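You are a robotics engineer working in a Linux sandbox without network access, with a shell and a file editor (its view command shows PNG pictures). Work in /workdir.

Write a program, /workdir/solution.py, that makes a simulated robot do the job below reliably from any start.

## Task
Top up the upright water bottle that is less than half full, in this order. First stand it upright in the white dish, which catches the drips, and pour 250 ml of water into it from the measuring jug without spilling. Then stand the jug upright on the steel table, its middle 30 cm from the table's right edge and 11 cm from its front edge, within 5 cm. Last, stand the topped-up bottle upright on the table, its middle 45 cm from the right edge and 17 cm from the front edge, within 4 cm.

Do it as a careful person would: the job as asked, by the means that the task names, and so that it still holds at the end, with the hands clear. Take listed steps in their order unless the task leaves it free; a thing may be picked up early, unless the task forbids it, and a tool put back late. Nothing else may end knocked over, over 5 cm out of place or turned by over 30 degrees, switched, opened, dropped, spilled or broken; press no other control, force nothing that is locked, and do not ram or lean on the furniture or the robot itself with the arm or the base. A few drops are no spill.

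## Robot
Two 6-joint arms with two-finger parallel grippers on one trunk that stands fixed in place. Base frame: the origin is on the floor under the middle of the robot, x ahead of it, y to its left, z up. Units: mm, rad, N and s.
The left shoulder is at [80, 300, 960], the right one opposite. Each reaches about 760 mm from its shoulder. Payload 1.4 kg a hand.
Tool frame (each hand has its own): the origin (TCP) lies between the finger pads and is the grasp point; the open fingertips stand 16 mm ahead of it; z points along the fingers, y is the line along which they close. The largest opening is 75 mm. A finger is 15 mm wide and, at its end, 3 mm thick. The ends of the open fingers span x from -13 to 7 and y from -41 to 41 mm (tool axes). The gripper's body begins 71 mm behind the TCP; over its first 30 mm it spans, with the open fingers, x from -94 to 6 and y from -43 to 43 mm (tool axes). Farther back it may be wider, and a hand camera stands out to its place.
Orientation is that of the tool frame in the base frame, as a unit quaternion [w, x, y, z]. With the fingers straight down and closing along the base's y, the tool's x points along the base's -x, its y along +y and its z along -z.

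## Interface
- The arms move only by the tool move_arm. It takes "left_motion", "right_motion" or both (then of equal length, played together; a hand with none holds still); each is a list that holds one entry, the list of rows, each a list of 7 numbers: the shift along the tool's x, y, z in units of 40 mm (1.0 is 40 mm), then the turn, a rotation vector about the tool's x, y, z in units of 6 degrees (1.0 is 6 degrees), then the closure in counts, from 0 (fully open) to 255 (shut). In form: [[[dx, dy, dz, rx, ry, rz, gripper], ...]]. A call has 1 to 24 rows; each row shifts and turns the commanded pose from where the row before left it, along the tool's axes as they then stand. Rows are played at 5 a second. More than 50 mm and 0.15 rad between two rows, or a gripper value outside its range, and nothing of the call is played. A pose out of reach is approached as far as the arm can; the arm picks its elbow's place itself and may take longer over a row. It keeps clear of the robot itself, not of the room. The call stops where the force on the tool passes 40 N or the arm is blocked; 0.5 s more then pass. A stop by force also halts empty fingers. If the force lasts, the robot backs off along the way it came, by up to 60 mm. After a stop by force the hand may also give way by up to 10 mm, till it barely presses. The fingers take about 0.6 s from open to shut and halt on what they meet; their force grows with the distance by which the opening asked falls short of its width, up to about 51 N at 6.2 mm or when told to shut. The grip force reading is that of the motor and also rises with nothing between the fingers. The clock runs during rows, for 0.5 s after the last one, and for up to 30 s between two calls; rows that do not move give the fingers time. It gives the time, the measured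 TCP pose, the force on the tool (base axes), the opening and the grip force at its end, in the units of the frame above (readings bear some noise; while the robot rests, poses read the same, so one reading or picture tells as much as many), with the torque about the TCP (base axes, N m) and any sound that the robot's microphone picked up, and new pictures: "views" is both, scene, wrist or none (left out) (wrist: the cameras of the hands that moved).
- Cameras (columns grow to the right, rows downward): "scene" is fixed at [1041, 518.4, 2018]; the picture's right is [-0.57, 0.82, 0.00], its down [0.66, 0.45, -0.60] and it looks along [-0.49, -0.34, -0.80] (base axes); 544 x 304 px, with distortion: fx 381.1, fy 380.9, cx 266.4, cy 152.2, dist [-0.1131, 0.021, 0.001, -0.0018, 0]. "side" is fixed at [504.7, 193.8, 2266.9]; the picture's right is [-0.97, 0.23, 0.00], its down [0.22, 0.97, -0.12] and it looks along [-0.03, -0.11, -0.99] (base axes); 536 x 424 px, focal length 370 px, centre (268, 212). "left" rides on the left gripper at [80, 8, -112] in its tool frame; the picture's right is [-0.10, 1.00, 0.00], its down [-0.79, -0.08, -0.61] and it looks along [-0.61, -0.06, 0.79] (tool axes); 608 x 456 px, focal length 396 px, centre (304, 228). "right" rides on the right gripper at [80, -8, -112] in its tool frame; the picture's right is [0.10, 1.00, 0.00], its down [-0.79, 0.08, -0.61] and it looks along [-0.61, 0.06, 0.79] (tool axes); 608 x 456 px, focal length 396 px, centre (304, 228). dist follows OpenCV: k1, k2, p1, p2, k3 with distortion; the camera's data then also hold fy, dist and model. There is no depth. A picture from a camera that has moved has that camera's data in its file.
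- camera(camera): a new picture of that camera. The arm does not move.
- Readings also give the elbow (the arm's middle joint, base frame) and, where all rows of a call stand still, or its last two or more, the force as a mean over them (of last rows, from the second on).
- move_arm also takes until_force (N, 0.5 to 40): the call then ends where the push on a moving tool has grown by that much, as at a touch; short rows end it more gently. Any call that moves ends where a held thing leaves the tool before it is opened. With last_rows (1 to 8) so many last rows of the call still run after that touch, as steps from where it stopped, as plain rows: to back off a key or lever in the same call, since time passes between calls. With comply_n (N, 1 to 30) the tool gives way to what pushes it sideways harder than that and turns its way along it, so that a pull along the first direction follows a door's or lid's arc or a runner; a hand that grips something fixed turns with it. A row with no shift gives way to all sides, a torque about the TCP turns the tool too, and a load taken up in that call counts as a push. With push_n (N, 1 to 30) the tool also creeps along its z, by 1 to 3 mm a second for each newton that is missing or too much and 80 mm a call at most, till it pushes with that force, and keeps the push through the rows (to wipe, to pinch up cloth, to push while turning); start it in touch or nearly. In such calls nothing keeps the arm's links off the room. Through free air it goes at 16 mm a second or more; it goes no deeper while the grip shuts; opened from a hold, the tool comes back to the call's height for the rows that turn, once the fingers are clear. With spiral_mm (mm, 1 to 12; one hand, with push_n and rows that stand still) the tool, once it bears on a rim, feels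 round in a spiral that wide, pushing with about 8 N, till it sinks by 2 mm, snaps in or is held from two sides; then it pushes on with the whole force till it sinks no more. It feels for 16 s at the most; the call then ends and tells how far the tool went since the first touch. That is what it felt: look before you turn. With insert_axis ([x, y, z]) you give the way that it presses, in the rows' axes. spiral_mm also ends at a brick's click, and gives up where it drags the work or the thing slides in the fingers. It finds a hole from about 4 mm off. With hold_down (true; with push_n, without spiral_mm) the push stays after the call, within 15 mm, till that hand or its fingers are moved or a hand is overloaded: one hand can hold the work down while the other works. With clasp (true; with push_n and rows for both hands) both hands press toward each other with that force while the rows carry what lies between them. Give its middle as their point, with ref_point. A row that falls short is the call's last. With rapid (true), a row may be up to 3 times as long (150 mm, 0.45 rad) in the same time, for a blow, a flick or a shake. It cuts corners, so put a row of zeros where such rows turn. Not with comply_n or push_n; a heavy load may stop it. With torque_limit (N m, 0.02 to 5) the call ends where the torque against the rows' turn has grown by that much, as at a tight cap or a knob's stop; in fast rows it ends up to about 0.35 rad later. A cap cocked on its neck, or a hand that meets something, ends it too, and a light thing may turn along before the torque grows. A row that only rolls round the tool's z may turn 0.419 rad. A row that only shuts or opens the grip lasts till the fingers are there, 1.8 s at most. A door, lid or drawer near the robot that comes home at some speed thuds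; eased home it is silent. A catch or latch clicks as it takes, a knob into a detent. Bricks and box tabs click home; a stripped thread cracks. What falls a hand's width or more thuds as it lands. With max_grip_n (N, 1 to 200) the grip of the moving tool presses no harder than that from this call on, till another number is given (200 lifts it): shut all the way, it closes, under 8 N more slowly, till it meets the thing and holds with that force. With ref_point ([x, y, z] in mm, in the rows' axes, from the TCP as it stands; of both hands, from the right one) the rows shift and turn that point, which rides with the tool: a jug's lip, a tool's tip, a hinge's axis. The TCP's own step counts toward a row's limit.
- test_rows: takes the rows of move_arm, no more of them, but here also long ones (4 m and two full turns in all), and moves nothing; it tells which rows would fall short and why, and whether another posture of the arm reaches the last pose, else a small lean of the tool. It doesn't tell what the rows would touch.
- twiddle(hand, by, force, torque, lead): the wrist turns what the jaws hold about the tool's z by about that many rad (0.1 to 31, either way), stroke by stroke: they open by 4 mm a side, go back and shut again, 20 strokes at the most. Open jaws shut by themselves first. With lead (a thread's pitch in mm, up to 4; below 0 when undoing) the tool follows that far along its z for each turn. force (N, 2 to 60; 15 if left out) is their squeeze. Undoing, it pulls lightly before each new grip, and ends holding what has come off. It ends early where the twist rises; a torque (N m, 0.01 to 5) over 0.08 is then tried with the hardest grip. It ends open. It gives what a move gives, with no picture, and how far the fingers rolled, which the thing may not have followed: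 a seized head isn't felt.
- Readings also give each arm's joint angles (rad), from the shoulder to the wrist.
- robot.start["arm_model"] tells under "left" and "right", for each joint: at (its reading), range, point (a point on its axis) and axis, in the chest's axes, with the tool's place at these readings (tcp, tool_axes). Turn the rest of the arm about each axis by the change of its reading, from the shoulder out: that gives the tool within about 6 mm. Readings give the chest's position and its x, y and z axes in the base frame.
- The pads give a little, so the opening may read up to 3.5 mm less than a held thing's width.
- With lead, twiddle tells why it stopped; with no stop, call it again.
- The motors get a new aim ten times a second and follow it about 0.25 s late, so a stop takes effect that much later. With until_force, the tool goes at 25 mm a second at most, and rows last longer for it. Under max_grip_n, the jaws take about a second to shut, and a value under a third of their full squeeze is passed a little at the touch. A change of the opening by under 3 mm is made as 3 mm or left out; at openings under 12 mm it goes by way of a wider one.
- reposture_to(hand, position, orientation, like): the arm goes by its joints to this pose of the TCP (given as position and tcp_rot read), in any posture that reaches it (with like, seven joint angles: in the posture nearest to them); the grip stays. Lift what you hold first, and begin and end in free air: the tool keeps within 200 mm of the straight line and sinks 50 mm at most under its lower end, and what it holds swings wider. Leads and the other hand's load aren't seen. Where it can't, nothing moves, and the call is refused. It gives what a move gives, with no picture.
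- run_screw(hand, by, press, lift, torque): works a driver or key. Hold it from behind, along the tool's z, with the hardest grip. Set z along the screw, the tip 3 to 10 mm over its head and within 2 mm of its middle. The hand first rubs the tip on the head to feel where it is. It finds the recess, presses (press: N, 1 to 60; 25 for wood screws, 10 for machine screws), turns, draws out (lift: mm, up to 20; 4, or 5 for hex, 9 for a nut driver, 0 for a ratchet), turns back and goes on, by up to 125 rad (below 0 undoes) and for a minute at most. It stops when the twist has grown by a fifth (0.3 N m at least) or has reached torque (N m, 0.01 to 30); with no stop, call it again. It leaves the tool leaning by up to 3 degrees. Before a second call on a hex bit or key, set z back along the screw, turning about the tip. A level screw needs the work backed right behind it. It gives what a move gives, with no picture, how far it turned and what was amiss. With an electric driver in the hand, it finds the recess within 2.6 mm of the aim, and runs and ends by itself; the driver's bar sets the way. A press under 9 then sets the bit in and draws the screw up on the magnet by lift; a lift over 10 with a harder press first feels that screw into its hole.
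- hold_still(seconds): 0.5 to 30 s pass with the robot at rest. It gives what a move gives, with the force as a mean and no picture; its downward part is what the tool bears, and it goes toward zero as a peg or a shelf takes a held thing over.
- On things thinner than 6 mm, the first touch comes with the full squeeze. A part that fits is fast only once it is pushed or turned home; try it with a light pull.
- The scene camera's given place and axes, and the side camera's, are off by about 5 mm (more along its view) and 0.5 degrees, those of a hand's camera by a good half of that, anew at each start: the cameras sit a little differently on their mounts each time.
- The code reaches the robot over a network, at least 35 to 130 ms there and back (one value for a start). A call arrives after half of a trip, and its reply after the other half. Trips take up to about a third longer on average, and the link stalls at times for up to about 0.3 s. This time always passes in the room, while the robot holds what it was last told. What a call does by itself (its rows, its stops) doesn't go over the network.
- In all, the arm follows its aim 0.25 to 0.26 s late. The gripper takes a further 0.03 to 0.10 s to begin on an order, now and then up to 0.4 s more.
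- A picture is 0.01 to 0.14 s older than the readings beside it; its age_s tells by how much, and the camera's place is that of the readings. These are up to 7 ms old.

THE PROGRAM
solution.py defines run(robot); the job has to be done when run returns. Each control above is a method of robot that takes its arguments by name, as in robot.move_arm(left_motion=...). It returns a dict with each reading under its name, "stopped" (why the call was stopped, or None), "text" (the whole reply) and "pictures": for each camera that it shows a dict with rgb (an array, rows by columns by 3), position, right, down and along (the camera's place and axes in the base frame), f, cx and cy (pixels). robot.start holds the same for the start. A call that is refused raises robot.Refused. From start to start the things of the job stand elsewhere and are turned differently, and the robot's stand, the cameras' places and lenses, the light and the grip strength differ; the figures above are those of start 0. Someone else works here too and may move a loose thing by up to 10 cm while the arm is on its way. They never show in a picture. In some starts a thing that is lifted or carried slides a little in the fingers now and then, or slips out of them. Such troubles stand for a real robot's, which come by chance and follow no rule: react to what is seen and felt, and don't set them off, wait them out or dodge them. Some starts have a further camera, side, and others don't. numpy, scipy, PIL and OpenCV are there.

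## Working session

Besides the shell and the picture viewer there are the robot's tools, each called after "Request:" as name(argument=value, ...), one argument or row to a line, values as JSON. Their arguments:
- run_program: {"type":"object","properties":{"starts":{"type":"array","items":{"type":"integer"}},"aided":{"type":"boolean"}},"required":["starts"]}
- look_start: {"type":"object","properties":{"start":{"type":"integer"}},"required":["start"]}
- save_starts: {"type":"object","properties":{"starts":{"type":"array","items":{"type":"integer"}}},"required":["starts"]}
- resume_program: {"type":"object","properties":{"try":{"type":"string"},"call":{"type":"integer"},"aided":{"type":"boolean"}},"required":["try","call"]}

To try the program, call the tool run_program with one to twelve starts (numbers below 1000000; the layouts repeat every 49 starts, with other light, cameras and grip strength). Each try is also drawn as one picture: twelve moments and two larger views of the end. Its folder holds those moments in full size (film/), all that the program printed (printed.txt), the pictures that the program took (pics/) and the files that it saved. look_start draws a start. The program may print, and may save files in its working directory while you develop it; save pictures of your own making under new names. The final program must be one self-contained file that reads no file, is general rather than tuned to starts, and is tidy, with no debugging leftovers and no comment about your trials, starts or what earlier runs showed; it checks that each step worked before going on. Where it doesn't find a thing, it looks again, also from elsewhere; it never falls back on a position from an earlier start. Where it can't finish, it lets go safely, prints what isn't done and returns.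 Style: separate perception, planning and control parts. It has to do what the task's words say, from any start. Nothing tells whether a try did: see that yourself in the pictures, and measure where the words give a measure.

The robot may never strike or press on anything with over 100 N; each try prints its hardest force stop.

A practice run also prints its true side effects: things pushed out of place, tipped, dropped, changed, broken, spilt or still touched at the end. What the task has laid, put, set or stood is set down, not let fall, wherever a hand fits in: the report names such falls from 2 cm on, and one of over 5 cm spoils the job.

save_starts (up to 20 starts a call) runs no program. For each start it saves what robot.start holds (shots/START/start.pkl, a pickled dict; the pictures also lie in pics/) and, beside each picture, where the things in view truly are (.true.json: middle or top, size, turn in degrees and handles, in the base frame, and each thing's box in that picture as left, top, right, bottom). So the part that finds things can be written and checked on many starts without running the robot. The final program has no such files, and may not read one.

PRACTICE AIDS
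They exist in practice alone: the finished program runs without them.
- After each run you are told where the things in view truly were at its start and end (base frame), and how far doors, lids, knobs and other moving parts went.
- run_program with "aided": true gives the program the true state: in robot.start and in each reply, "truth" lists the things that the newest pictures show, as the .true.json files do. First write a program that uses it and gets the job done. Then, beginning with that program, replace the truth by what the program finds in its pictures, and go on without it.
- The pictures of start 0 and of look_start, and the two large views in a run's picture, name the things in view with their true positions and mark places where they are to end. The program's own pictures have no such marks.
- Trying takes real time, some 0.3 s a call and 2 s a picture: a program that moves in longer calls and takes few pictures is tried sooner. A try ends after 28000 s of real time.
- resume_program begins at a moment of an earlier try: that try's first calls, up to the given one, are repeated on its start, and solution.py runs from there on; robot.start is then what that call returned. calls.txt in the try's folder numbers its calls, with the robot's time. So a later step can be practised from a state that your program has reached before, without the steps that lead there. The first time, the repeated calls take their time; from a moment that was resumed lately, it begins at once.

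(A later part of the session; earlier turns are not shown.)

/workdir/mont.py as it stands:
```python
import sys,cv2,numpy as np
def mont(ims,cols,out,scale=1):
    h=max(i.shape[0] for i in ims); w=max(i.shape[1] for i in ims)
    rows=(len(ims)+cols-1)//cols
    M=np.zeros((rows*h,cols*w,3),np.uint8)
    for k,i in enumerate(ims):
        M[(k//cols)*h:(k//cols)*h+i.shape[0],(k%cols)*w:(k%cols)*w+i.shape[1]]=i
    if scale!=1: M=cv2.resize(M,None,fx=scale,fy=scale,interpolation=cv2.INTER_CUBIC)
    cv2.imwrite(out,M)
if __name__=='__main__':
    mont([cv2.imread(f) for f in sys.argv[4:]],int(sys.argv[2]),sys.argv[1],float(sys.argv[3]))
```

```bash
cd /workdir; ls -la
```

```text
total 264
drwxr-xr-x  8 agent agent   4096 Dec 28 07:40 .
drwxr-xr-x 22 root  root    4096 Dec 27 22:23 ..
-rw-r--r--  1 agent agent  23445 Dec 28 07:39 cal1.pkl
-rw-r--r--  1 agent agent   1836 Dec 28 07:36 cal1.py
-rw-r--r--  1 agent agent   2542 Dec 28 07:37 cal2.py
-rw-r--r--  1 agent agent    452 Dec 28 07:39 cal3.py
-rw-r--r--  1 agent agent   1307 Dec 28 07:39 cal4.py
-rw-r--r--  1 agent agent 105295 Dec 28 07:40 cal5.pkl
-rw-r--r--  1 agent agent    887 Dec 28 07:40 cal5.py
-rw-r--r--  1 agent agent   2610 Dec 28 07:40 cal6.py
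-rw-r--r--  1 agent agent    820 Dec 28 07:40 cal7.py
-rw-r--r--  1 agent agent   2966 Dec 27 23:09 ctl0.py
-rw-r--r--  1 agent agent   2761 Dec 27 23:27 ctl1.py
-rw-r--r--  1 agent agent   1743 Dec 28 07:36 dev.py
-rw-r--r--  1 agent agent    790 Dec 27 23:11 ex1.py
-rw-r--r--  1 agent agent   2226 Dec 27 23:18 ex2.py
-rw-r--r--  1 agent agent   2313 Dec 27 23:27 ex3.py
-rw-r--r--  1 agent agent   1972 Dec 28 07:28 ex4.py
-rw-r--r--  1 agent agent   1548 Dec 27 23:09 kin.py
-rw-r--r--  1 agent agent   1574 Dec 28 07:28 mock.py
-rw-r--r--  1 agent agent    544 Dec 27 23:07 mont.py
-rw-r--r--  1 agent agent    495 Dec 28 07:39 par.pkl
drwxr-xr-x  2 agent agent   4096 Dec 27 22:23 pics
drwxr-xr-x 14 agent agent   4096 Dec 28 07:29 runs
drwxr-xr-x 41 agent agent   4096 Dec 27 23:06 shots
-rw-r--r--  1 agent agent   9366 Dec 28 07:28 solution.py
drwxr-xr-x  2 agent agent   4096 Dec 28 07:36 src
drwxr-xr-x  3 agent agent   4096 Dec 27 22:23 start0
-rw-r--r--  1 agent agent    583 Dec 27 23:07 summ.py
-rw-r--r--  1 agent agent    403 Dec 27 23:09 t1.py
-rw-r--r--  1 agent agent   1048 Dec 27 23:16 t2.py
drwxr-xr-x  2 agent agent   4096 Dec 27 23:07 v
-rw-r--r--  1 agent agent    119 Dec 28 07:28 wd.py
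```

```bash
cd /workdir; cat src/00_head.py src/10_geometry.py src/20_shapes.py
```

```text
from collections import namedtuple

import cv2
import numpy as np
from scipy.spatial.transform import Rotation

HANDS = ("left", "right")

# ======================================================================================
# Geometry
# ======================================================================================

rad = np.radians
UP = np.array([0.0, 0.0, 1.0])


def norm(v):
    return np.linalg.norm(v, axis=-1)


def unit(v):
    v = np.asarray(v, float)
    return v / (norm(v)[..., None] + 1e-12)


def wrap(angle):
    return (angle + np.pi) % (2 * np.pi) - np.pi


def heading(angle):
    return np.array([np.cos(angle), np.sin(angle), 0.0])


def bearing(v):
    return np.arctan2(v[1], v[0])


def rotation(vector):
    return cv2.Rodrigues(np.asarray(vector, float))[0]


def rotation_vector(matrix):
    return Rotation.from_matrix(matrix).as_rotvec()


def nearest_rotation(matrix):
    u, _, vt = np.linalg.svd(matrix)
    return u @ vt


def pose(position=(0, 0, 0), axes=np.eye(3)):
    result = np.eye(4)
    result[:3, :3], result[:3, 3] = axes, position
    return result


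def inverse(frame):
    return pose(-frame[:3, :3].T @ frame[:3, 3], frame[:3, :3].T)


def apply(frame, points):
    return np.asarray(points, float) @ frame[:3, :3].T + frame[:3, 3]


def shifted(frame, shift):
    return pose(frame[:3, 3] + shift, frame[:3, :3])


def nudged(frame, step):
    """The frame after a shift (3 numbers) and a turn (3 numbers) along its own axes."""
    return frame @ pose(step[:3], rotation(step[3:]))


def step_between(a, b):
    """The step for which nudged(a, step) is b."""
    change = inverse(a) @ b
    return np.r_[change[:3, 3], rotation_vector(change[:3, :3])]


def blend(a, b, share):
    return nudged(a, step_between(a, b) * share)


def standing(x, y, z, yaw=0.0):
    return pose((x, y, z), rotation(UP * yaw))


def yaw_of(frame):
    return bearing(frame[:3, 0])


def tilt_of(frame):
    return np.arccos(np.clip(frame[2, 2], -1, 1))


def tool_pose(position, azimuth, pitch):
    """A tool that points toward the azimuth, dips by the pitch and closes level."""
    z = heading(azimuth) * np.cos(pitch) - UP * np.sin(pitch)
    y = heading(azimuth + np.pi / 2)
    return pose(position, np.c_[np.cross(y, z), y, z])


# ======================================================================================
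# Perception: the shapes of the things (mm; origin in the middle of the foot, z up)
# ======================================================================================

EDGE, BRIGHT, BLUE, RIDGE, TEAL = range(5)  # how a contour shows in a picture


def circle(radius, height, count):
    """Points of a level circle, with their outward directions."""
    angles = np.arange(count) * 2 * np.pi / count
    outward = np.c_[np.cos(angles), np.sin(angles), np.zeros(count)]
    return outward * radius + UP * height, outward


def resampled(line, spacing):
    """Evenly spaced points of a polyline, with its directions there."""
    line = np.asarray(line, float)
    length = np.r_[0, np.cumsum(norm(np.diff(line, axis=0)))]
    at = np.linspace(0, length[-1], int(length[-1] / spacing) + 2)
    points = np.stack([np.interp(at, length, column) for column in line.T], 1)
    return points, unit(np.gradient(points, axis=0))


def curve_contour(eye, points, directions, outward, kind, part):
    """Contour points (places, normals across the line of sight, kinds, parts) of a curve."""
    normals = unit(np.cross(points - eye, directions))
    normals *= np.where((normals * outward).sum(1) < 0, -1, 1)[:, None]
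    return points, normals, np.full(len(points), kind), np.full(len(points), part)


def ring_contour(eye, radius, height, count, kind, part):
    points, outward = circle(radius, height, count)
    return curve_contour(eye, points, np.cross(UP, outward), outward, kind, part)


def joined(*contours):
    return [np.concatenate(column) for column in zip(*contours)]


def chosen(contour, keep):
    return [column[keep] for column in contour]


class Solid:
    """A body of revolution, given by (radius, height) pairs from the foot up."""

    def __init__(self, profile, spacing):
        self.profile = np.array(profile, float)
        self.radius, self.height = self.profile.max(0)
        self.samples, directions = resampled(self.profile, spacing)
        self.slopes = -directions[:, 0] / np.maximum(directions[:, 1], 1e-3)

    def covers(self, eye, points, margin=-0.4, in_front=False):
        """Whether the lines of sight to the points pass through the body."""
        rays = points - eye
        radii, heights = self.samples.T
        rise = np.where(np.abs(rays[:, 2:]) < 1e-6, 1e-6, rays[:, 2:])
        nearest = -(rays[:, :2] @ eye[:2])[:, None] / (rays[:, :2] ** 2).sum(1, keepdims=True)
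        level = eye[2] + nearest * rise
        reach = np.c_[(heights - eye[2]) / rise, nearest]
        limits = np.c_[np.broadcast_to(radii, (len(rays), len(radii))),
                       np.interp(level, heights, radii, left=-99, right=-99)]
        inside = (norm(eye[:2] + reach[..., None] * rays[:, None, :2]) < limits + margin) & (reach > 0)
        return (inside & (reach < 1) if in_front else inside).any(1)

    def silhouette(self, eye, kind, part):
        radii, heights = self.samples.T
        cosine = (radii - self.slopes * (eye[2] - heights)) / max(norm(eye[:2]), 1e-3)
        keep = np.tile(np.abs(cosine) < 1, 2)
        half = np.arccos(np.clip(cosine, -1, 1))
        angles = bearing(eye) + np.r_[half, -half]
        outward = np.c_[np.cos(angles), np.sin(angles)]
        points = np.c_[outward * np.tile(radii, 2)[:, None], np.tile(heights, 2)][keep]
        normals = unit(np.c_[outward, np.tile(self.slopes, 2)])[keep]
        return points, normals, np.full(len(points), kind), np.full(len(points), part)

    def outer(self, eye, *contours):
        """Those contour points that stand against the background."""
        contour = joined(*contours)
        return chosen(contour, ~self.covers(eye, contour[0]))


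class Dish(Solid):
    def __init__(self, p=(53.0, 1.0, 59.0, 38.0, 60.0, 39.5)):
        super().__init__([p[0:2], p[2:4]], 5)
        self.p = p

    def contours(self, eye):
        p = self.p
        return joined(ring_contour(eye, p[4], p[5], 64, BRIGHT, 0),
                      self.outer(eye, self.silhouette(eye, EDGE, 1), ring_contour(eye, p[0], p[1], 56, EDGE, 2)))


BZ = [3, 8, 15, 50, 88, 100, 112, 124, 136, 148, 160, 172, 184, 194, 202, 208, 213, 234]
class Bottle(Solid):
    def __init__(self, p=(26, 29.5, 31, 31, 31, 30, 28, 26, 25.5, 27, 29.5, 30.5, 29.5, 26, 21, 16, 13.5, 13.5, 0)):
        super().__init__(np.c_[p[:-1], np.array(BZ)], 4)
        self.p = p

    def contours(self, eye):
        p = self.p
        return self.outer(eye, self.silhouette(eye, BLUE, 0), ring_contour(eye, p[0], 3 + p[-1], 36, BLUE, 1),
                          ring_contour(eye, p[-2], 234, 24, BLUE, 2))


class Jug(Solid):
    """x points to the spout; the handle's bar stands on the other side."""

    def __init__(self, p=(49.5, 2.0, 58.0, 59.0, 143.5, 15.0, 0.3, -2.0, 93.0, 93.0, 6.5, 9.0, 127.0, 42.0, 2.0, 1.0), handle=True):
        super().__init__([(p[0], p[1]), (p[2], 141)], 7)
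        self.p, self.handle = p, handle
        angles = np.linspace(-np.pi, np.pi, 720)
        bump = np.exp(-np.abs(angles / p[6]) ** p[14])
        radii = p[3] + p[5] * bump
        self.rim = resampled(np.c_[radii * np.cos(angles), radii * np.sin(angles), p[4] + p[7] * bump], 4.5)
        self.bar = resampled([(-60, 0, p[12]), (-p[8] + 12, 0, p[12] - p[15]), (-p[8] + 3.5, 0, p[12] - p[15] - 3.5),
                              (-p[8], 0, p[12] - p[15] - 12), (-p[9], 0, p[13])], 5)

    def contours(self, eye):
        p = self.p
        points, directions = self.rim
        rim = curve_contour(eye, points, directions, points * (1, 1, 0), RIDGE, 0)
        body = self.outer(eye, self.silhouette(eye, EDGE, 1), ring_contour(eye, p[0], p[1], 48, EDGE, 2))
        body = chosen(body, (body[0][:, 2] < 108) | (np.abs(np.arctan2(body[0][:, 1], body[0][:, 0])) > 0.7))
        points, directions = self.bar
        across = unit(np.cross(points - eye, directions))
        axes = np.array([p[10], p[11], p[10]])
        reach = axes ** 2 * across / norm(axes * across)[:, None]
        kinds, parts = np.full(len(points), EDGE), np.full(len(points), 3)
        bar = joined((points + reach, across, kinds, parts), (points - reach, -across, kinds, parts))
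        return joined(rim, body, chosen(bar, ~self.covers(eye, bar[0], 1, in_front=True)))


class Line:
    """A straight edge through the origin."""

    def __init__(self, start, end, kind=EDGE):
        self.points, self.directions = resampled([start, end], 10)
        self.kind = kind

    def contours(self, eye):
        return curve_contour(eye, self.points, self.directions, np.cross(self.directions, UP), self.kind, 0)
```

```bash
cd /workdir; cat src/30_edges.py; cat dev.py
```

```text
# ======================================================================================
# Perception: pictures, and the fit of a shape's contours to their edges
# ======================================================================================

# The own gripper in the left hand's picture, wide open and shut (the right one is mirrored).
FINGERS_OPEN = np.array([
    [(197, 188), (158, 238), (36, 350), (25, 378), (100, 456), (207, 456), (208, 205)],
    [(403, 170), (447, 218), (557, 303), (603, 380), (560, 456), (432, 456), (397, 200)]])
FINGERS_SHUT = np.array([
    [(299, 178), (275, 228), (197, 335), (186, 362), (170, 456), (315, 456), (305, 195)],
    [(305, 178), (335, 226), (418, 318), (440, 372), (520, 456), (315, 456), (300, 195)]])
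RACK = np.array([(110, 424), (305, 418), (305, 366), (590, 348), (560, 456), (110, 456)])
RACK_SHUT = np.array([(90, 412), (175, 378), (450, 356), (525, 395), (525, 456), (90, 456)])


class Picture:
    """One camera picture with its lens, the pixels not hidden by the hand, and its edges."""

    def __init__(self, name, data, opening=75.0):
        self.name = name
        self.frame = pose(data["position"], nearest_rotation(
            np.c_[data["right"], data["down"], data["along"]]))
        self.focal = np.array([data["f"], data.get("fy", data["f"])])
        self.centre = np.array([data["cx"], data["cy"]]) - 0.5
        self.distortion = data.get("dist")
        self.rgb = np.asarray(data["rgb"])
        self.log = np.log(cv2.GaussianBlur(self.rgb.astype(np.float32), (0, 0), 0.8) + 20)
        self.clear = self._clear_pixels(opening)
        self._maps = {}

    def _clear_pixels(self, opening):
        hidden = np.zeros(self.rgb.shape[:2], np.uint8)
        if self.name in HANDS:
            share = np.clip(opening / 75, 0, 1)
            parts = [*(FINGERS_OPEN * share + FINGERS_SHUT * (1 - share)),
                     RACK * share + RACK_SHUT * (1 - share)]
            for part in parts:
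                cv2.fillPoly(hidden, [np.int32(part * np.array(hidden.shape[::-1]) / (608, 456))], 1)
            hidden = np.ascontiguousarray(hidden[:, ::-1]) if self.name == "right" else hidden
            hidden = cv2.dilate(hidden, cv2.getStructuringElement(cv2.MORPH_ELLIPSE, (27, 27)))
        hidden[:3], hidden[-3:], hidden[:, :3], hidden[:, -3:] = 1, 1, 1, 1
        return hidden == 0

    def pixels(self, points):
        """Where points, given in the camera's frame, show."""
        xy = points[..., :2] / np.maximum(points[..., 2:], 1.0)
        if self.distortion is not None:
            k1, k2, p1, p2, k3 = self.distortion
            x, y = xy[..., 0], xy[..., 1]
            r2 = np.minimum(x * x + y * y, 1.5)
            scale = 1 + r2 * (k1 + r2 * (k2 + r2 * k3))
            xy = np.stack([x * scale + 2 * p1 * x * y + p2 * (r2 + 2 * x * x),
                           y * scale + 2 * p2 * x * y + p1 * (r2 + 2 * y * y)], -1)
        return xy * self.focal + self.centre

    def lookup(self, image, pixels):
        """The nearest pixel's value; the border's for what lies outside."""
        rows, columns = self.clear.shape
        return image[..., np.clip(np.rint(pixels[..., 1]), 0, rows - 1).astype(int),
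                     np.clip(np.rint(pixels[..., 0]), 0, columns - 1).astype(int)]

    def sees(self, points):
        return (points[..., 2] > 30) & self.lookup(self.clear, self.pixels(points))

    def sample(self, pixels):
        """Log colours at sub-pixel places (an array of rows by columns by 2)."""
        pixels = np.ascontiguousarray(np.clip(pixels, -9999, 9999), np.float32)
        return cv2.remap(self.log, pixels, None, cv2.INTER_LINEAR, borderMode=cv2.BORDER_REPLICATE)

    def strength(self, kinds, pixels, normals, offsets):
        """Evidence (0 to 1) for each contour point at each offset along its outward normal."""
        along = normals[:, ::-1] * (1, -1)
        line = pixels[:, None] + offsets[:, None] * normals[:, None]

        def band(across):
            places = line + across * normals[:, None]
            return [self.sample(places + side * along[:, None]) for side in (-2, 0, 2)]

        def mean(across):
            return sum(band(across)) / 3

        before, middle, after = band(0)
        middle = (before + middle + after) / 3
        return edge_evidence(kinds[:, None], mean(-1) - mean(1), (after - before) / 2,
                             middle - mean(-2.5), middle - mean(2.5))

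    def coarse_map(self, kind, sector):
        """Evidence near each pixel for a contour whose normal lies in one of 16 sectors."""
        sector %= 16 if kind in (BRIGHT, BLUE) else 8
        if (kind, sector) not in self._maps:
            normal = heading(sector * np.pi / 8)[:2]
            along = normal[::-1] * (1, -1)

            def moved(image, by):
                return cv2.warpAffine(image, np.c_[np.eye(2), -by], image.shape[1::-1],
                                      borderMode=cv2.BORDER_REPLICATE)

            before, after = moved(self.log, -2 * along), moved(self.log, 2 * along)
            mean = (before + self.log + after) / 3
            sides = [mean - moved(mean, side * normal) for side in (-2.5, 2.5)] if kind >= RIDGE else [0, 0]
            evidence = edge_evidence(kind, moved(mean, -normal) - moved(mean, normal),
                                     (after - before) / 2, *sides)
            evidence = cv2.GaussianBlur(cv2.dilate(evidence, np.ones((3, 3))), (0, 0), 1.2)
            evidence -= 0.7 * cv2.blur(evidence, (21, 21))
            self._maps[kind, sector] = np.where(self.clear, evidence, 0.04).astype(np.float16)
        return self._maps[kind, sector]


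def edge_evidence(kinds, fall, drift, over_inside, over_outside):
    """Rates colour changes across (fall) and along (drift) a contour, by the contour's kind."""
    def size(change):
        return np.sqrt(np.einsum("...c,...c->...", change, change) / 3)

    def light(change):
        return (change[..., 0] + change[..., 1] + change[..., 2]) / 3

    def teal(change):
        return 2 * change[..., 0] - (change[..., 1] + change[..., 2]) * 0.7

    rules = {
        EDGE: lambda: size(fall) / 0.05,
        BRIGHT: lambda: light(fall) / 0.10,
        BLUE: lambda: np.maximum(fall[..., 2] - fall[..., 0], 0) / 0.14 + size(fall) / 0.16,
        RIDGE: lambda: np.minimum(light(over_inside), light(over_outside)) / 0.035,
        TEAL: lambda: -(0.3 * teal(over_inside) + 0.7 * teal(over_outside)) / 0.06,
    }
    value = sum((kinds == kind) * rules[kind]() for kind in np.unique(kinds).tolist())
    value = np.maximum(value - size(drift) / 0.12, 0).astype(np.float32)
    return value / (1 + value)


class Outline:
    """The visible contour points of a shape in a picture, and how they move with its pose."""

    def __init__(self, picture, shape, frame, blockers=()):
        """frame is the shape's pose in the camera's frame; blockers are (solid, pose) there."""
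        points, normals, kinds, parts = shape.contours(inverse(frame)[:3, 3])
        seen = apply(frame, points)
        keep = picture.sees(seen)
        for solid, its_frame in blockers:
            back = inverse(its_frame)
            keep &= ~solid.covers(back[:3, 3], apply(back, seen), margin=3, in_front=True)
        self.share = keep.mean() if len(keep) else 0.0
        self.points, self.kinds, self.parts, seen = points[keep], kinds[keep], parts[keep], seen[keep]
        self.pixels = picture.pixels(seen)
        self.normals = unit((normals[keep] @ frame[:3, :3].T)[:, :2])
        axes = np.broadcast_to(np.eye(3), (len(seen), 3, 3))
        motion = np.concatenate([axes, np.cross(axes, self.points[:, None])], 1) @ frame[:3, :3].T
        steps = np.array([0.1, 0.1, 0.1, 1e-3, 1e-3, 1e-3])[:, None]
        self.flow = (picture.pixels(seen[:, None] + motion * steps) - self.pixels[:, None]) / steps

    def coarse_scores(self, picture, steps):
        """How well the contours meet edges after each of these small steps of the pose."""
        pixels = self.pixels + np.einsum("hk,nkc->hnc", steps, self.flow)
        sectors = np.rint(np.arctan2(self.normals[:, 1], self.normals[:, 0]) * 8 / np.pi).astype(int) % 16
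        total = np.zeros(len(steps))
        for kind, sector in set(zip(self.kinds.tolist(), sectors.tolist())):
            group = (self.kinds == kind) & (sectors == sector)
            total += picture.lookup(picture.coarse_map(kind, sector), pixels[:, group]).sum(1, dtype=float)
        return total / max(len(self.pixels), 1)

    def matches(self, picture, reach):
        """For each point: the offset (pixels) to the best edge within reach, and its evidence."""
        offsets = np.arange(-reach - 0.5, reach + 0.6, 0.5)
        evidence = picture.strength(self.kinds, self.pixels, self.normals, offsets)
        inner = evidence[:, 1:-1]
        peaks = inner * (inner >= evidence[:, :-2]) * (inner >= evidence[:, 2:])
        best = 1 + np.argmax(peaks * np.exp(-0.5 * (offsets[1:-1] / reach) ** 2), 1)
        low, top, high = (evidence[np.arange(len(best)), best + k] for k in (-1, 0, 1))
        fine = np.clip(0.25 * (high - low) / np.maximum(2 * top - low - high, 1e-6), -0.25, 0.25)
        return offsets[best] + fine, peaks[np.arange(len(best)), best - 1]


Fit = namedtuple("Fit", "frame information pull score share surprise")
Fit.__doc__ = """A shape's fitted pose in the camera's frame. information and pull are the normal
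equations of the edges alone, for a step from the expected pose; surprise is that step's size
in standard deviations."""


def refine_fit(picture, shape, expected, spread, step, blockers=(), reaches=(4, 3, 2, 1.5, 1.5)):
    """Draws a shape's contours onto the nearest edges, beginning a step off the expected pose."""
    prior = np.linalg.inv(spread)
    for reach in reaches:
        outline = Outline(picture, shape, nudged(expected, step), blockers)
        if len(outline.pixels) < 12:
            return None
        offsets, evidence = outline.matches(picture, reach)
        rows = np.einsum("nkc,nc->nk", outline.flow, outline.normals)
        change = np.zeros(6)
        for _ in range(4):
            closeness = 1 / (1 + ((offsets - rows @ change) / (0.5 * reach)) ** 2) ** 2
            weights = evidence ** 2 * closeness * min(1.0, 100 / len(rows)) / 0.8 ** 2
            information = rows.T @ (rows * weights[:, None])
            pull = rows.T @ (weights * (offsets + rows @ step))
            change = np.linalg.solve(information + prior, pull) - step
        step = step + change
    beside = picture.strength(outline.kinds, outline.pixels, outline.normals, np.array([-8., -5., 5., 8.]))
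    score = np.mean(evidence * np.sqrt(closeness)) - 0.7 * np.mean(beside)
    return Fit(nudged(expected, step), information, pull, score, outline.share, np.sqrt(step @ prior @ step))


def fit_shape(picture, shape, expected, spread, blockers=(), tries=4):
    """The best fit of a shape near its expected pose (with covariance spread), or None."""
    outline = Outline(picture, shape, expected, blockers)
    if len(outline.pixels) < 12:
        return None
    rng = np.random.default_rng(0)
    root = np.linalg.cholesky(spread)
    gain = np.einsum("nkc,kj->jnc", outline.flow, root).reshape(6, -1) / np.sqrt(len(outline.pixels))
    axes, sizes, _ = np.linalg.svd(gain, full_matrices=False)
    root = root @ axes

    def rate(draws):
        return outline.coarse_scores(picture, draws @ root.T) - 0.004 * (draws ** 2).sum(-1)

    draws = np.r_[np.zeros((1, 6)), rng.normal(size=(int(np.clip(np.prod(1 + sizes[:3]) * 3, 100, 5000)), 6))]
    draws[:, :3] *= 1.3
    scores, seeds = rate(draws), []
    for _ in range(tries):
        best = draws[np.argmax(scores)]
        scores[norm((draws - best) * sizes) < 6] = -9
        for width in (3.0, 2.0, 1.5, 1.0):
            near = best + np.r_[np.zeros((1, 6)), rng.normal(size=(80, 6)) * np.minimum(width / (sizes + 1e-9), 0.7)]
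            best = near[np.argmax(rate(near))]
        if all(norm((best - seed) * sizes) > 1.5 for seed in seeds):
            seeds.append(best)
        if scores.max() == -9:
            break
    fits = [refine_fit(picture, shape, expected, spread, root @ seed, blockers) for seed in seeds]
    return max(filter(None, fits), key=lambda fit: fit.score - 0.004 * fit.surprise ** 2, default=None)


import json,glob,pickle,os,sys,time
from mont import mont
for _f in sorted(glob.glob('/workdir/src/*.py')): exec(compile(open(_f).read(),_f,'exec'))
np.set_printoptions(precision=2,suppress=True,linewidth=170)
def load(p,name=None,opening=75):
    p=p.replace('.png','');d=json.load(open(p+'.json')); d['rgb']=cv2.imread(p+'.png')[:,:,::-1].copy()
    P=Picture(name or d.get('h') or p.split('_')[-1],d,opening);P.d=d;return P
COL=[(0,0,255),(0,255,0),(0,255,255),(255,0,255),(255,255,0)]
def draw(P,uvs,s=1,crop=None,txt='',r=3):
    im=P.rgb[:,:,::-1].copy(); o=np.zeros(2)
    if crop is not None: im=im[crop[1]:crop[1]+crop[3],crop[0]:crop[0]+crop[2]]; o=np.array(crop[:2])
    im=cv2.resize(im,None,fx=s,fy=s,interpolation=cv2.INTER_CUBIC)
    for k,uv in enumerate(uvs):
        for u in uv:
            if np.all(np.abs(u)<5000): cv2.circle(im,tuple(int(x) for x in np.round(((u-o+.5)*s-.5)*4)),r,COL[k%5],-1,cv2.LINE_AA,2)
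    cv2.putText(im,txt,(5,im.shape[0]-8),0,.55,(255,255,255),1,cv2.LINE_AA)
    return im
def truths(s):
    T={}
    for f in glob.glob(f'/workdir/shots/{s%49}/pics/*.true.json'):
        for th in json.load(open(f))['things']: T[th['name']]=th
    j=T['measuring jug'];y=rad(j['yaw']+180);c=np.array(j['centre'])+12.5*heading(y)
    if 'filling table apron' in T: a=np.array(T['filling table apron']['top'][:2])
    else: a=np.array(T['pump switch']['centre'][:2])+[-49,639]
    return dict(jug=standing(c[0],c[1],890,y),bottle=standing(*T['part-filled water bottle']['centre'][:2],890),dish=standing(*T['dish']['top'][:2],890),table=standing(a[0]-110,a[1]-650,890))
def adj(T):
    R=T[:3,:3];p=T[:3,3];S=np.array([[0,-p[2],p[1]],[p[2],0,-p[0]],[-p[1],p[0],0]]);return np.block([[R,S@R],[np.zeros((3,3)),R]])
```

```bash
cd /workdir; cat wd.py kin.py ctl0.py ctl1.py ex3.py mock.py
```

```text
import signal
def _timeout(*_): raise SystemExit('watchdog')
signal.signal(signal.SIGALRM,_timeout); signal.alarm(900)
import numpy as np
from scipy.spatial.transform import Rotation as Rot
def rotv(v):
    v=np.asarray(v,float); a=np.linalg.norm(v)
    if a<1e-12: return np.eye(3)
    x,y,z=v/a; K=np.array([[0,-z,y],[z,0,-x],[-y,x,0]])
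    return np.eye(3)+np.sin(a)*K+(1-np.cos(a))*K@K
def logr(R): return Rot.from_matrix(R).as_rotvec()
def pose(R,p):
    T=np.eye(4);T[:3,:3]=R;T[:3,3]=p;return T
IDX=[0,1,3,4,5,6]
class Kin:
    def __init__(s,m,chest=(0,0,960)):
        s.q0=np.array(m['at'])[IDX]; s.lim=np.array(m['range'])[IDX]
        s.pt=np.array(m['point'])[IDX]+chest; a=np.array(m['axis'])[IDX]; s.ax=a/np.linalg.norm(a,axis=1)[:,None]
        U,_,V=np.linalg.svd(np.array(m['tool_axes']).T); s.R0=U@V; s.p0=np.array(m['tcp'])+chest
    def fk(s,q,full=False):
        R=np.eye(3);t=np.zeros(3);P=[];A=[]
        for i in range(6):
            P.append(R@s.pt[i]+t);A.append(R@s.ax[i])
            Ri=rotv(s.ax[i]*(q[i]-s.q0[i])); t=t+R@(s.pt[i]-Ri@s.pt[i]); R=R@Ri
        T=pose(R@s.R0,R@s.p0+t)
        return (T,np.array(P),np.array(A)) if full else T
    def ik(s,T,q,it=60,margin=0.0):
        q=np.array(q,float)
        for k in range(it):
            F,P,A=s.fk(q,True)
            e=np.r_[T[:3,3]-F[:3,3],200*logr(T[:3,:3]@F[:3,:3].T)]
            if np.linalg.norm(e)<0.05: break
            J=np.vstack([np.cross(A,F[:3,3]-P).T,200*A.T])
            dq=np.linalg.solve(J.T@J+25*np.eye(6),J.T@e)
            dq*=min(1,0.4/np.abs(dq).max())
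            q=np.clip(q+dq,s.lim[:,0]+margin,s.lim[:,1]-margin)
        return q,np.linalg.norm(e)
import json, cv2
np.set_printoptions(precision=2,suppress=True,linewidth=160)
def qpose(p,q): return pose(Rot.from_quat([q[1],q[2],q[3],q[0]]).as_matrix(),np.array(p,float))
def unit(v): v=np.asarray(v,float); return v/np.linalg.norm(v)
def inv(T): return np.linalg.inv(T)
CAM={'left':pose(np.array([[-.1,1,0],[-.79,-.08,-.61],[-.61,-.06,.79]]).T,[80,8,-112]),'right':pose(np.array([[.1,1,0],[-.79,.08,-.61],[-.61,.06,.79]]).T,[80,-8,-112])}
for h in CAM:
    U,_,V=np.linalg.svd(CAM[h][:3,:3]); CAM[h][:3,:3]=U@V
class Arm:
    def __init__(s,robot,h):
        s.r=robot;s.h=h;s.k=Kin(robot.start['arm_model'][h]) if 'arm_model' in robot.start else None;s.take(robot.start);s.cmd=s.T.copy();s.g=0
    def take(s,r):
        s.last=r
        s.T=qpose(r[s.h+'_position'],r[s.h+'_tcp_rot']);s.q=np.array(r[s.h+'_joint angles'])[IDX]
        s.F=np.array(r[s.h+'_force']);s.w=r[s.h+'_gripper_width']
    def path(s,Ts,g=None,**kw):
        if g is not None: s.g=g
        rows=[];c=s.cmd
        for T in Ts:
            D=inv(c)@T; rows.append([*(D[:3,3]/40),*(logr(D[:3,:3])/np.radians(6)),s.g]);c=T
        for i in range(0,len(rows),24):
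            r=s.r.move_arm(**{s.h+'_motion':[[[float(x) for x in w] for w in rows[i:i+24]]]},**kw)
            s.take(r)
            if r['stopped']: print('STOPPED',r['stopped']); s.cmd=s.T.copy(); return r
        s.cmd=c
        return r
    def line(s,T,g=None,v=35,w=0.12,**kw):
        A=s.cmd;d=T[:3,3]-A[:3,3];r=logr(A[:3,:3].T@T[:3,:3])
        n=max(1,int(np.ceil(max(np.linalg.norm(d)/v,np.linalg.norm(r)/w))))
        return s.path([pose(A[:3,:3]@rotv(r*i/n),A[:3,3]+d*i/n) for i in range(1,n+1)],g,**kw)
    def joint(s,q,**kw):
        q0,_=s.k.ik(s.cmd,s.q); n=1
        while True:
            Ts=[s.k.fk(q0+(q-q0)*i/n) for i in range(n+1)]
            if all(np.linalg.norm(a[:3,3]-b[:3,3])<40 and np.linalg.norm(logr(a[:3,:3].T@b[:3,:3]))<0.13 for a,b in zip(Ts,Ts[1:])): break
            n+=1
        return s.path(Ts[1:],**kw)
    def err(s,tag=''):
        print(tag,s.h,'clock',s.last['clock'],'cmd',s.cmd[:3,3],'err',s.T[:3,3]-s.cmd[:3,3],'rot',np.degrees(logr(s.T[:3,:3]@s.cmd[:3,:3].T)),'q',s.q,'F',s.F,'w',s.w)
    def lookpose(s,c,t,prefer=0):
        a=unit(np.array(t,float)-c);best=None
        r0=unit(np.cross([0,0,1],a)) if abs(a[2])<.99 else np.array([0,1.,0])
        for roll in np.radians(np.arange(-180,180,15)):
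            r=rotv(a*roll)@r0; T=pose(np.c_[r,np.cross(a,r),a],c)@inv(CAM[s.h])
            q,e=s.k.ik(T,[0,0.3,1.6,0,1.57,0],margin=0.08)
            low=min((T@[x,y,z,1])[2] for x,y,z in [(0,40,16),(0,-40,16),(-94,43,-71),(-94,-43,-71),(105,0,-112),(-44,0,-200)])
            if e<1 and low>930:
                c_=abs((roll-prefer+np.pi)%(2*np.pi)-np.pi)
                if best is None or c_<best[0]: best=(c_,T,q)
        return best
def truth(r,name):
    return [t for t in (r['truth']['things'] if isinstance(r['truth'],dict) else r['truth']) if t['name']==name][0]
LOG=[]
def Rz(a): return rotv([0,0,a])
def Ry(a): return rotv([0,a,0])
def tool(p,az,pitch):
    z=np.array([np.cos(az)*np.cos(pitch),np.sin(az)*np.cos(pitch),-np.sin(pitch)]);y=unit(np.cross([0,0,1],z))
    return pose(np.c_[np.cross(y,z),y,z],p)
def sh(T,v): T=T.copy();T[:3,3]+=v;return T
def tr(v): return pose(np.eye(3),v)
B,J='part-filled water bottle','measuring jug'
rad=np.radians
K=np.array([80,80,80,10,10,10.])
class SArm(Arm):
    def __init__(s,robot,h):
        super().__init__(robot,h); s.goal=s.T.copy(); s.qg=s.k.ik(s.T,s.q)[0]; s.bias=np.zeros(6); s.W=0; s.com=np.zeros(3); s.qc=s.qg.copy()
    def sag(s,q,W):
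        T,P,A=s.k.fk(q,True); c=(T@np.r_[s.com,1])[:3]
        return np.cross(A,c-P)[:,2]*W/1000/K
    def go(s,qs,g=None,W=None,**kw):
        W0=s.W; s.W=s.W if W is None else W; Ts=[]
        for i,q in enumerate(qs):
            qc=q+s.sag(q,W0+(s.W-W0)*(i+1)/len(qs))+s.bias
            n=1
            while True:
                X=[s.k.fk(s.qc+(qc-s.qc)*j/n) for j in range(n+1)]
                if all(np.linalg.norm(a[:3,3]-b[:3,3])<45 and np.linalg.norm(logr(a[:3,:3].T@b[:3,:3]))<0.14 for a,b in zip(X,X[1:])): break
                n+=1
            Ts+=X[1:]; s.qc=qc
        s.qg=np.array(qs[-1]); s.goal=s.k.fk(s.qg)
        r=s.path(Ts,g,**kw)
        LOG.append(dict(h=s.h,qc=s.qc.tolist(),q=s.q.tolist(),qg=s.qg.tolist(),T=s.T.tolist(),F=s.F.tolist(),M=r[s.h+'_ft_torque'],W=s.W,clock=r['clock'],truth=r.get('truth'),w=s.w))
        json.dump(LOG,open('log.json','w'))
        return r
    def lin(s,T,g=None,v=25,w=0.1,**kw):
        A=s.goal;d=T[:3,3]-A[:3,3];r=logr(A[:3,:3].T@T[:3,:3])
        n=max(1,int(np.ceil(max(np.linalg.norm(d)/v,np.linalg.norm(r)/w))))
        return s.poses([pose(A[:3,:3]@rotv(r*i/n),A[:3,3]+d*i/n) for i in range(1,n+1)],g,**kw)
    def poses(s,Ts,g=None,**kw):
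        q=s.qg;qs=[]
        for T in Ts:
            q,e=s.k.ik(T,q);qs.append(q)
            if e>2: print('IK FAIL',e,q)
        return s.go(qs,g,**kw)
    def to(s,T,g=None,**kw):
        q,e=s.k.ik(T,[0,.5,1.3,.3,1.57,0])
        if e>2: print('IK FAIL',e,q)
        return s.go([q],g,**kw)
    def fix(s,n=1,**kw):
        for i in range(n):
            s.bias+=0.8*(s.qg-s.k.ik(s.T,s.q)[0]); r=s.go([s.qg]*2,**(kw if i==n-1 else {}))
        return r
    def wait(s,n,g=None,**kw): return s.go([s.qg]*n,g,**kw)
    def err(s,tag=''):
        print(tag,s.h[0],s.last['clock'],'goal',s.goal[:3,3].round(),'err',(s.T[:3,3]-s.goal[:3,3]).round(1),np.degrees(logr(s.T[:3,:3]@s.goal[:3,:3].T)).round(1),'q',s.q,'bias',np.degrees(s.bias).round(1),'F',s.F,'w',s.w)
def tt(r,n):
    try: t=truth(r,n); return {k:t[k] for k in ('centre','yaw','tilt','handles','foot_top_z') if k in t}
    except IndexError: return None
def run(robot):
    L,R=SArm(robot,'left'),SArm(robot,'right')
    for a in (L,R):
        T=a.goal.copy();T[:3,3]+=[-20,0,200]; T[:3,:3]=rotv([0,-0.6,0])@T[:3,:3]
        r=a.lin(T,v=40)
    b=np.array(truth(robot.start,B)['centre']);d=np.array(truth(robot.start,'dish')['top']);j=truth(robot.start,J)
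    az=np.arctan2(b[1]-300,b[0]-60)
    G=tool([b[0],b[1],1114],az,rad(15))
    L.to(G@tr([0,0,-80]))
    L.lin(G);L.fix(1)
    r=L.wait(6,255,max_grip_n=25);L.com=(inv(L.T)@[b[0],b[1],940,1])[:3]
    r=L.lin(sh(L.goal,[0,0,55]),v=15,W=2.5);L.err('lift');print(tt(r,B))
    c=np.array(truth(r,B)['centre']);r=L.lin(sh(L.goal,[d[0]-c[0],d[1]-c[1],0]),v=20);L.err('over');print(tt(r,B))
    c=np.array(truth(r,B)['centre']);r=L.lin(sh(L.goal,[d[0]-c[0],d[1]-c[1],1011-c[2]]),v=12);L.err('down');print(tt(r,B))
    r=L.wait(4,W=0);L.err('unload');print(tt(r,B))
    r=L.wait(4,0);print(tt(r,B));b=np.array(truth(r,B)['centre'])
    r=L.lin(L.goal@tr([0,0,-90]))
    p=L.lookpose(np.array([b[0]-120,b[1]+210,1180]),np.array([b[0],b[1],1100]),prefer=rad(-90));L.go([p[2]],views='wrist');L.err('look')
    h=np.array(j['handles'][0]);az=rad(j['yaw']+90)
    G=tool([h[0],h[1],985],az,rad(12));G=G@tr([0,0,10])
    R.to(sh(G@tr([0,0,-90]),[0,0,60]))
    R.lin(G@tr([0,0,-90]),120)
    R.lin(G);R.fix(1)
    r=R.wait(5,255,views='wrist');R.err('grip');print(tt(r,J))
    y=rad(j['yaw']);ax=np.array(j['centre'])-12.5*np.array([np.cos(y),np.sin(y),0]);ax[2]=890
    Jp=pose(Rz(y+np.pi),ax);Gr=inv(Jp)@R.T;R.com=(inv(Gr)@[0,0,42,1])[:3]
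    r=R.lin(sh(R.goal,[0,0,40]),v=8,W=6.5,views='wrist');R.err('lift');print(tt(r,J))
    r=R.fix(2,views='wrist');R.err('fix');print(tt(r,J))
    LIP=np.array([74,0,143])
    def jug(lip,az,th):
        M=Rz(az)@Ry(th); return pose(M,lip-M@LIP)
    az=np.arctan2(b[1]+300,b[0]-60)+rad(75);u=np.array([np.cos(az),np.sin(az),0])
    lip=np.array([b[0],b[1],1150])
    r=R.lin(jug(lip-60*u,az,0)@Gr,v=15,w=.06);R.err('near');print(tt(r,J))
    r=R.poses([jug(lip-60*u*(1-i/12),az,rad(25*i/12))@Gr for i in range(1,13)]);R.err('25');print(tt(r,J))
    r=R.fix(2,views='both');R.err('fix');print(tt(r,J),b,az)
    robot.camera(camera='left')
    import pickle;pickle.dump([{k:v for k,v in a.__dict__.items() if k not in('r','last','k')} for a in (L,R)]+[Gr,az,b],open('state.pkl','wb'))
import sys,pickle,json,glob,runpy,os,time,numpy as np
from kin import *
class Mock:
    class Refused(Exception): pass
    def __init__(s,n):
        s.start=pickle.load(open(f'/workdir/shots/{n}/start.pkl','rb'));T={}
        for f in glob.glob(f'/workdir/shots/{n}/pics/*.true.json'):
            for th in json.load(open(f))['things']: T[th['name']]=th
        s.start['truth']=list(T.values());s.r=dict(s.start);s.k={h:Kin(s.start['arm_model'][h]) for h in('left','right')};s.n=0
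        s.T={h:pose(Rot.from_quat(np.roll(s.r[h+'_tcp_rot'],-1)).as_matrix(),s.r[h+'_position']) for h in s.k}
    def camera(s,camera): return s.r
    def move_arm(s,**kw):
        s.n+=1;s.r=dict(s.r)
        for h in s.k:
            if h+'_motion' not in kw: continue
            q=np.array(s.r[h+'_joint angles'])[IDX];assert len(kw[h+'_motion'][0])<=24
            for w in kw[h+'_motion'][0]:
                w=np.array(w);assert np.linalg.norm(w[:3])*40<=50 and np.linalg.norm(w[3:6])*np.radians(6)<=.15,w
                s.T[h]=s.T[h]@pose(rotv(w[3:6]*np.radians(6)),w[:3]*40);q,e=s.k[h].ik(s.T[h],q);s.r['clock']+=.2
            F=s.k[h].fk(q);s.r[h+'_position']=F[:3,3].tolist();s.r[h+'_tcp_rot']=np.roll(Rot.from_matrix(F[:3,:3]).as_quat(),1).tolist();s.r[h+'_joint angles']=np.insert(q,2,0).tolist()
        return s.r
if __name__=='__main__':
    os.makedirs('/tmp/mock',exist_ok=True);os.chdir('/tmp/mock')
    for n in sys.argv[1:]:
        t=time.time();m=Mock(int(n));runpy.run_path('/workdir/solution.py')['run'](m);print('done',n,m.n,'calls',round(time.time()-t,1),'s')
```

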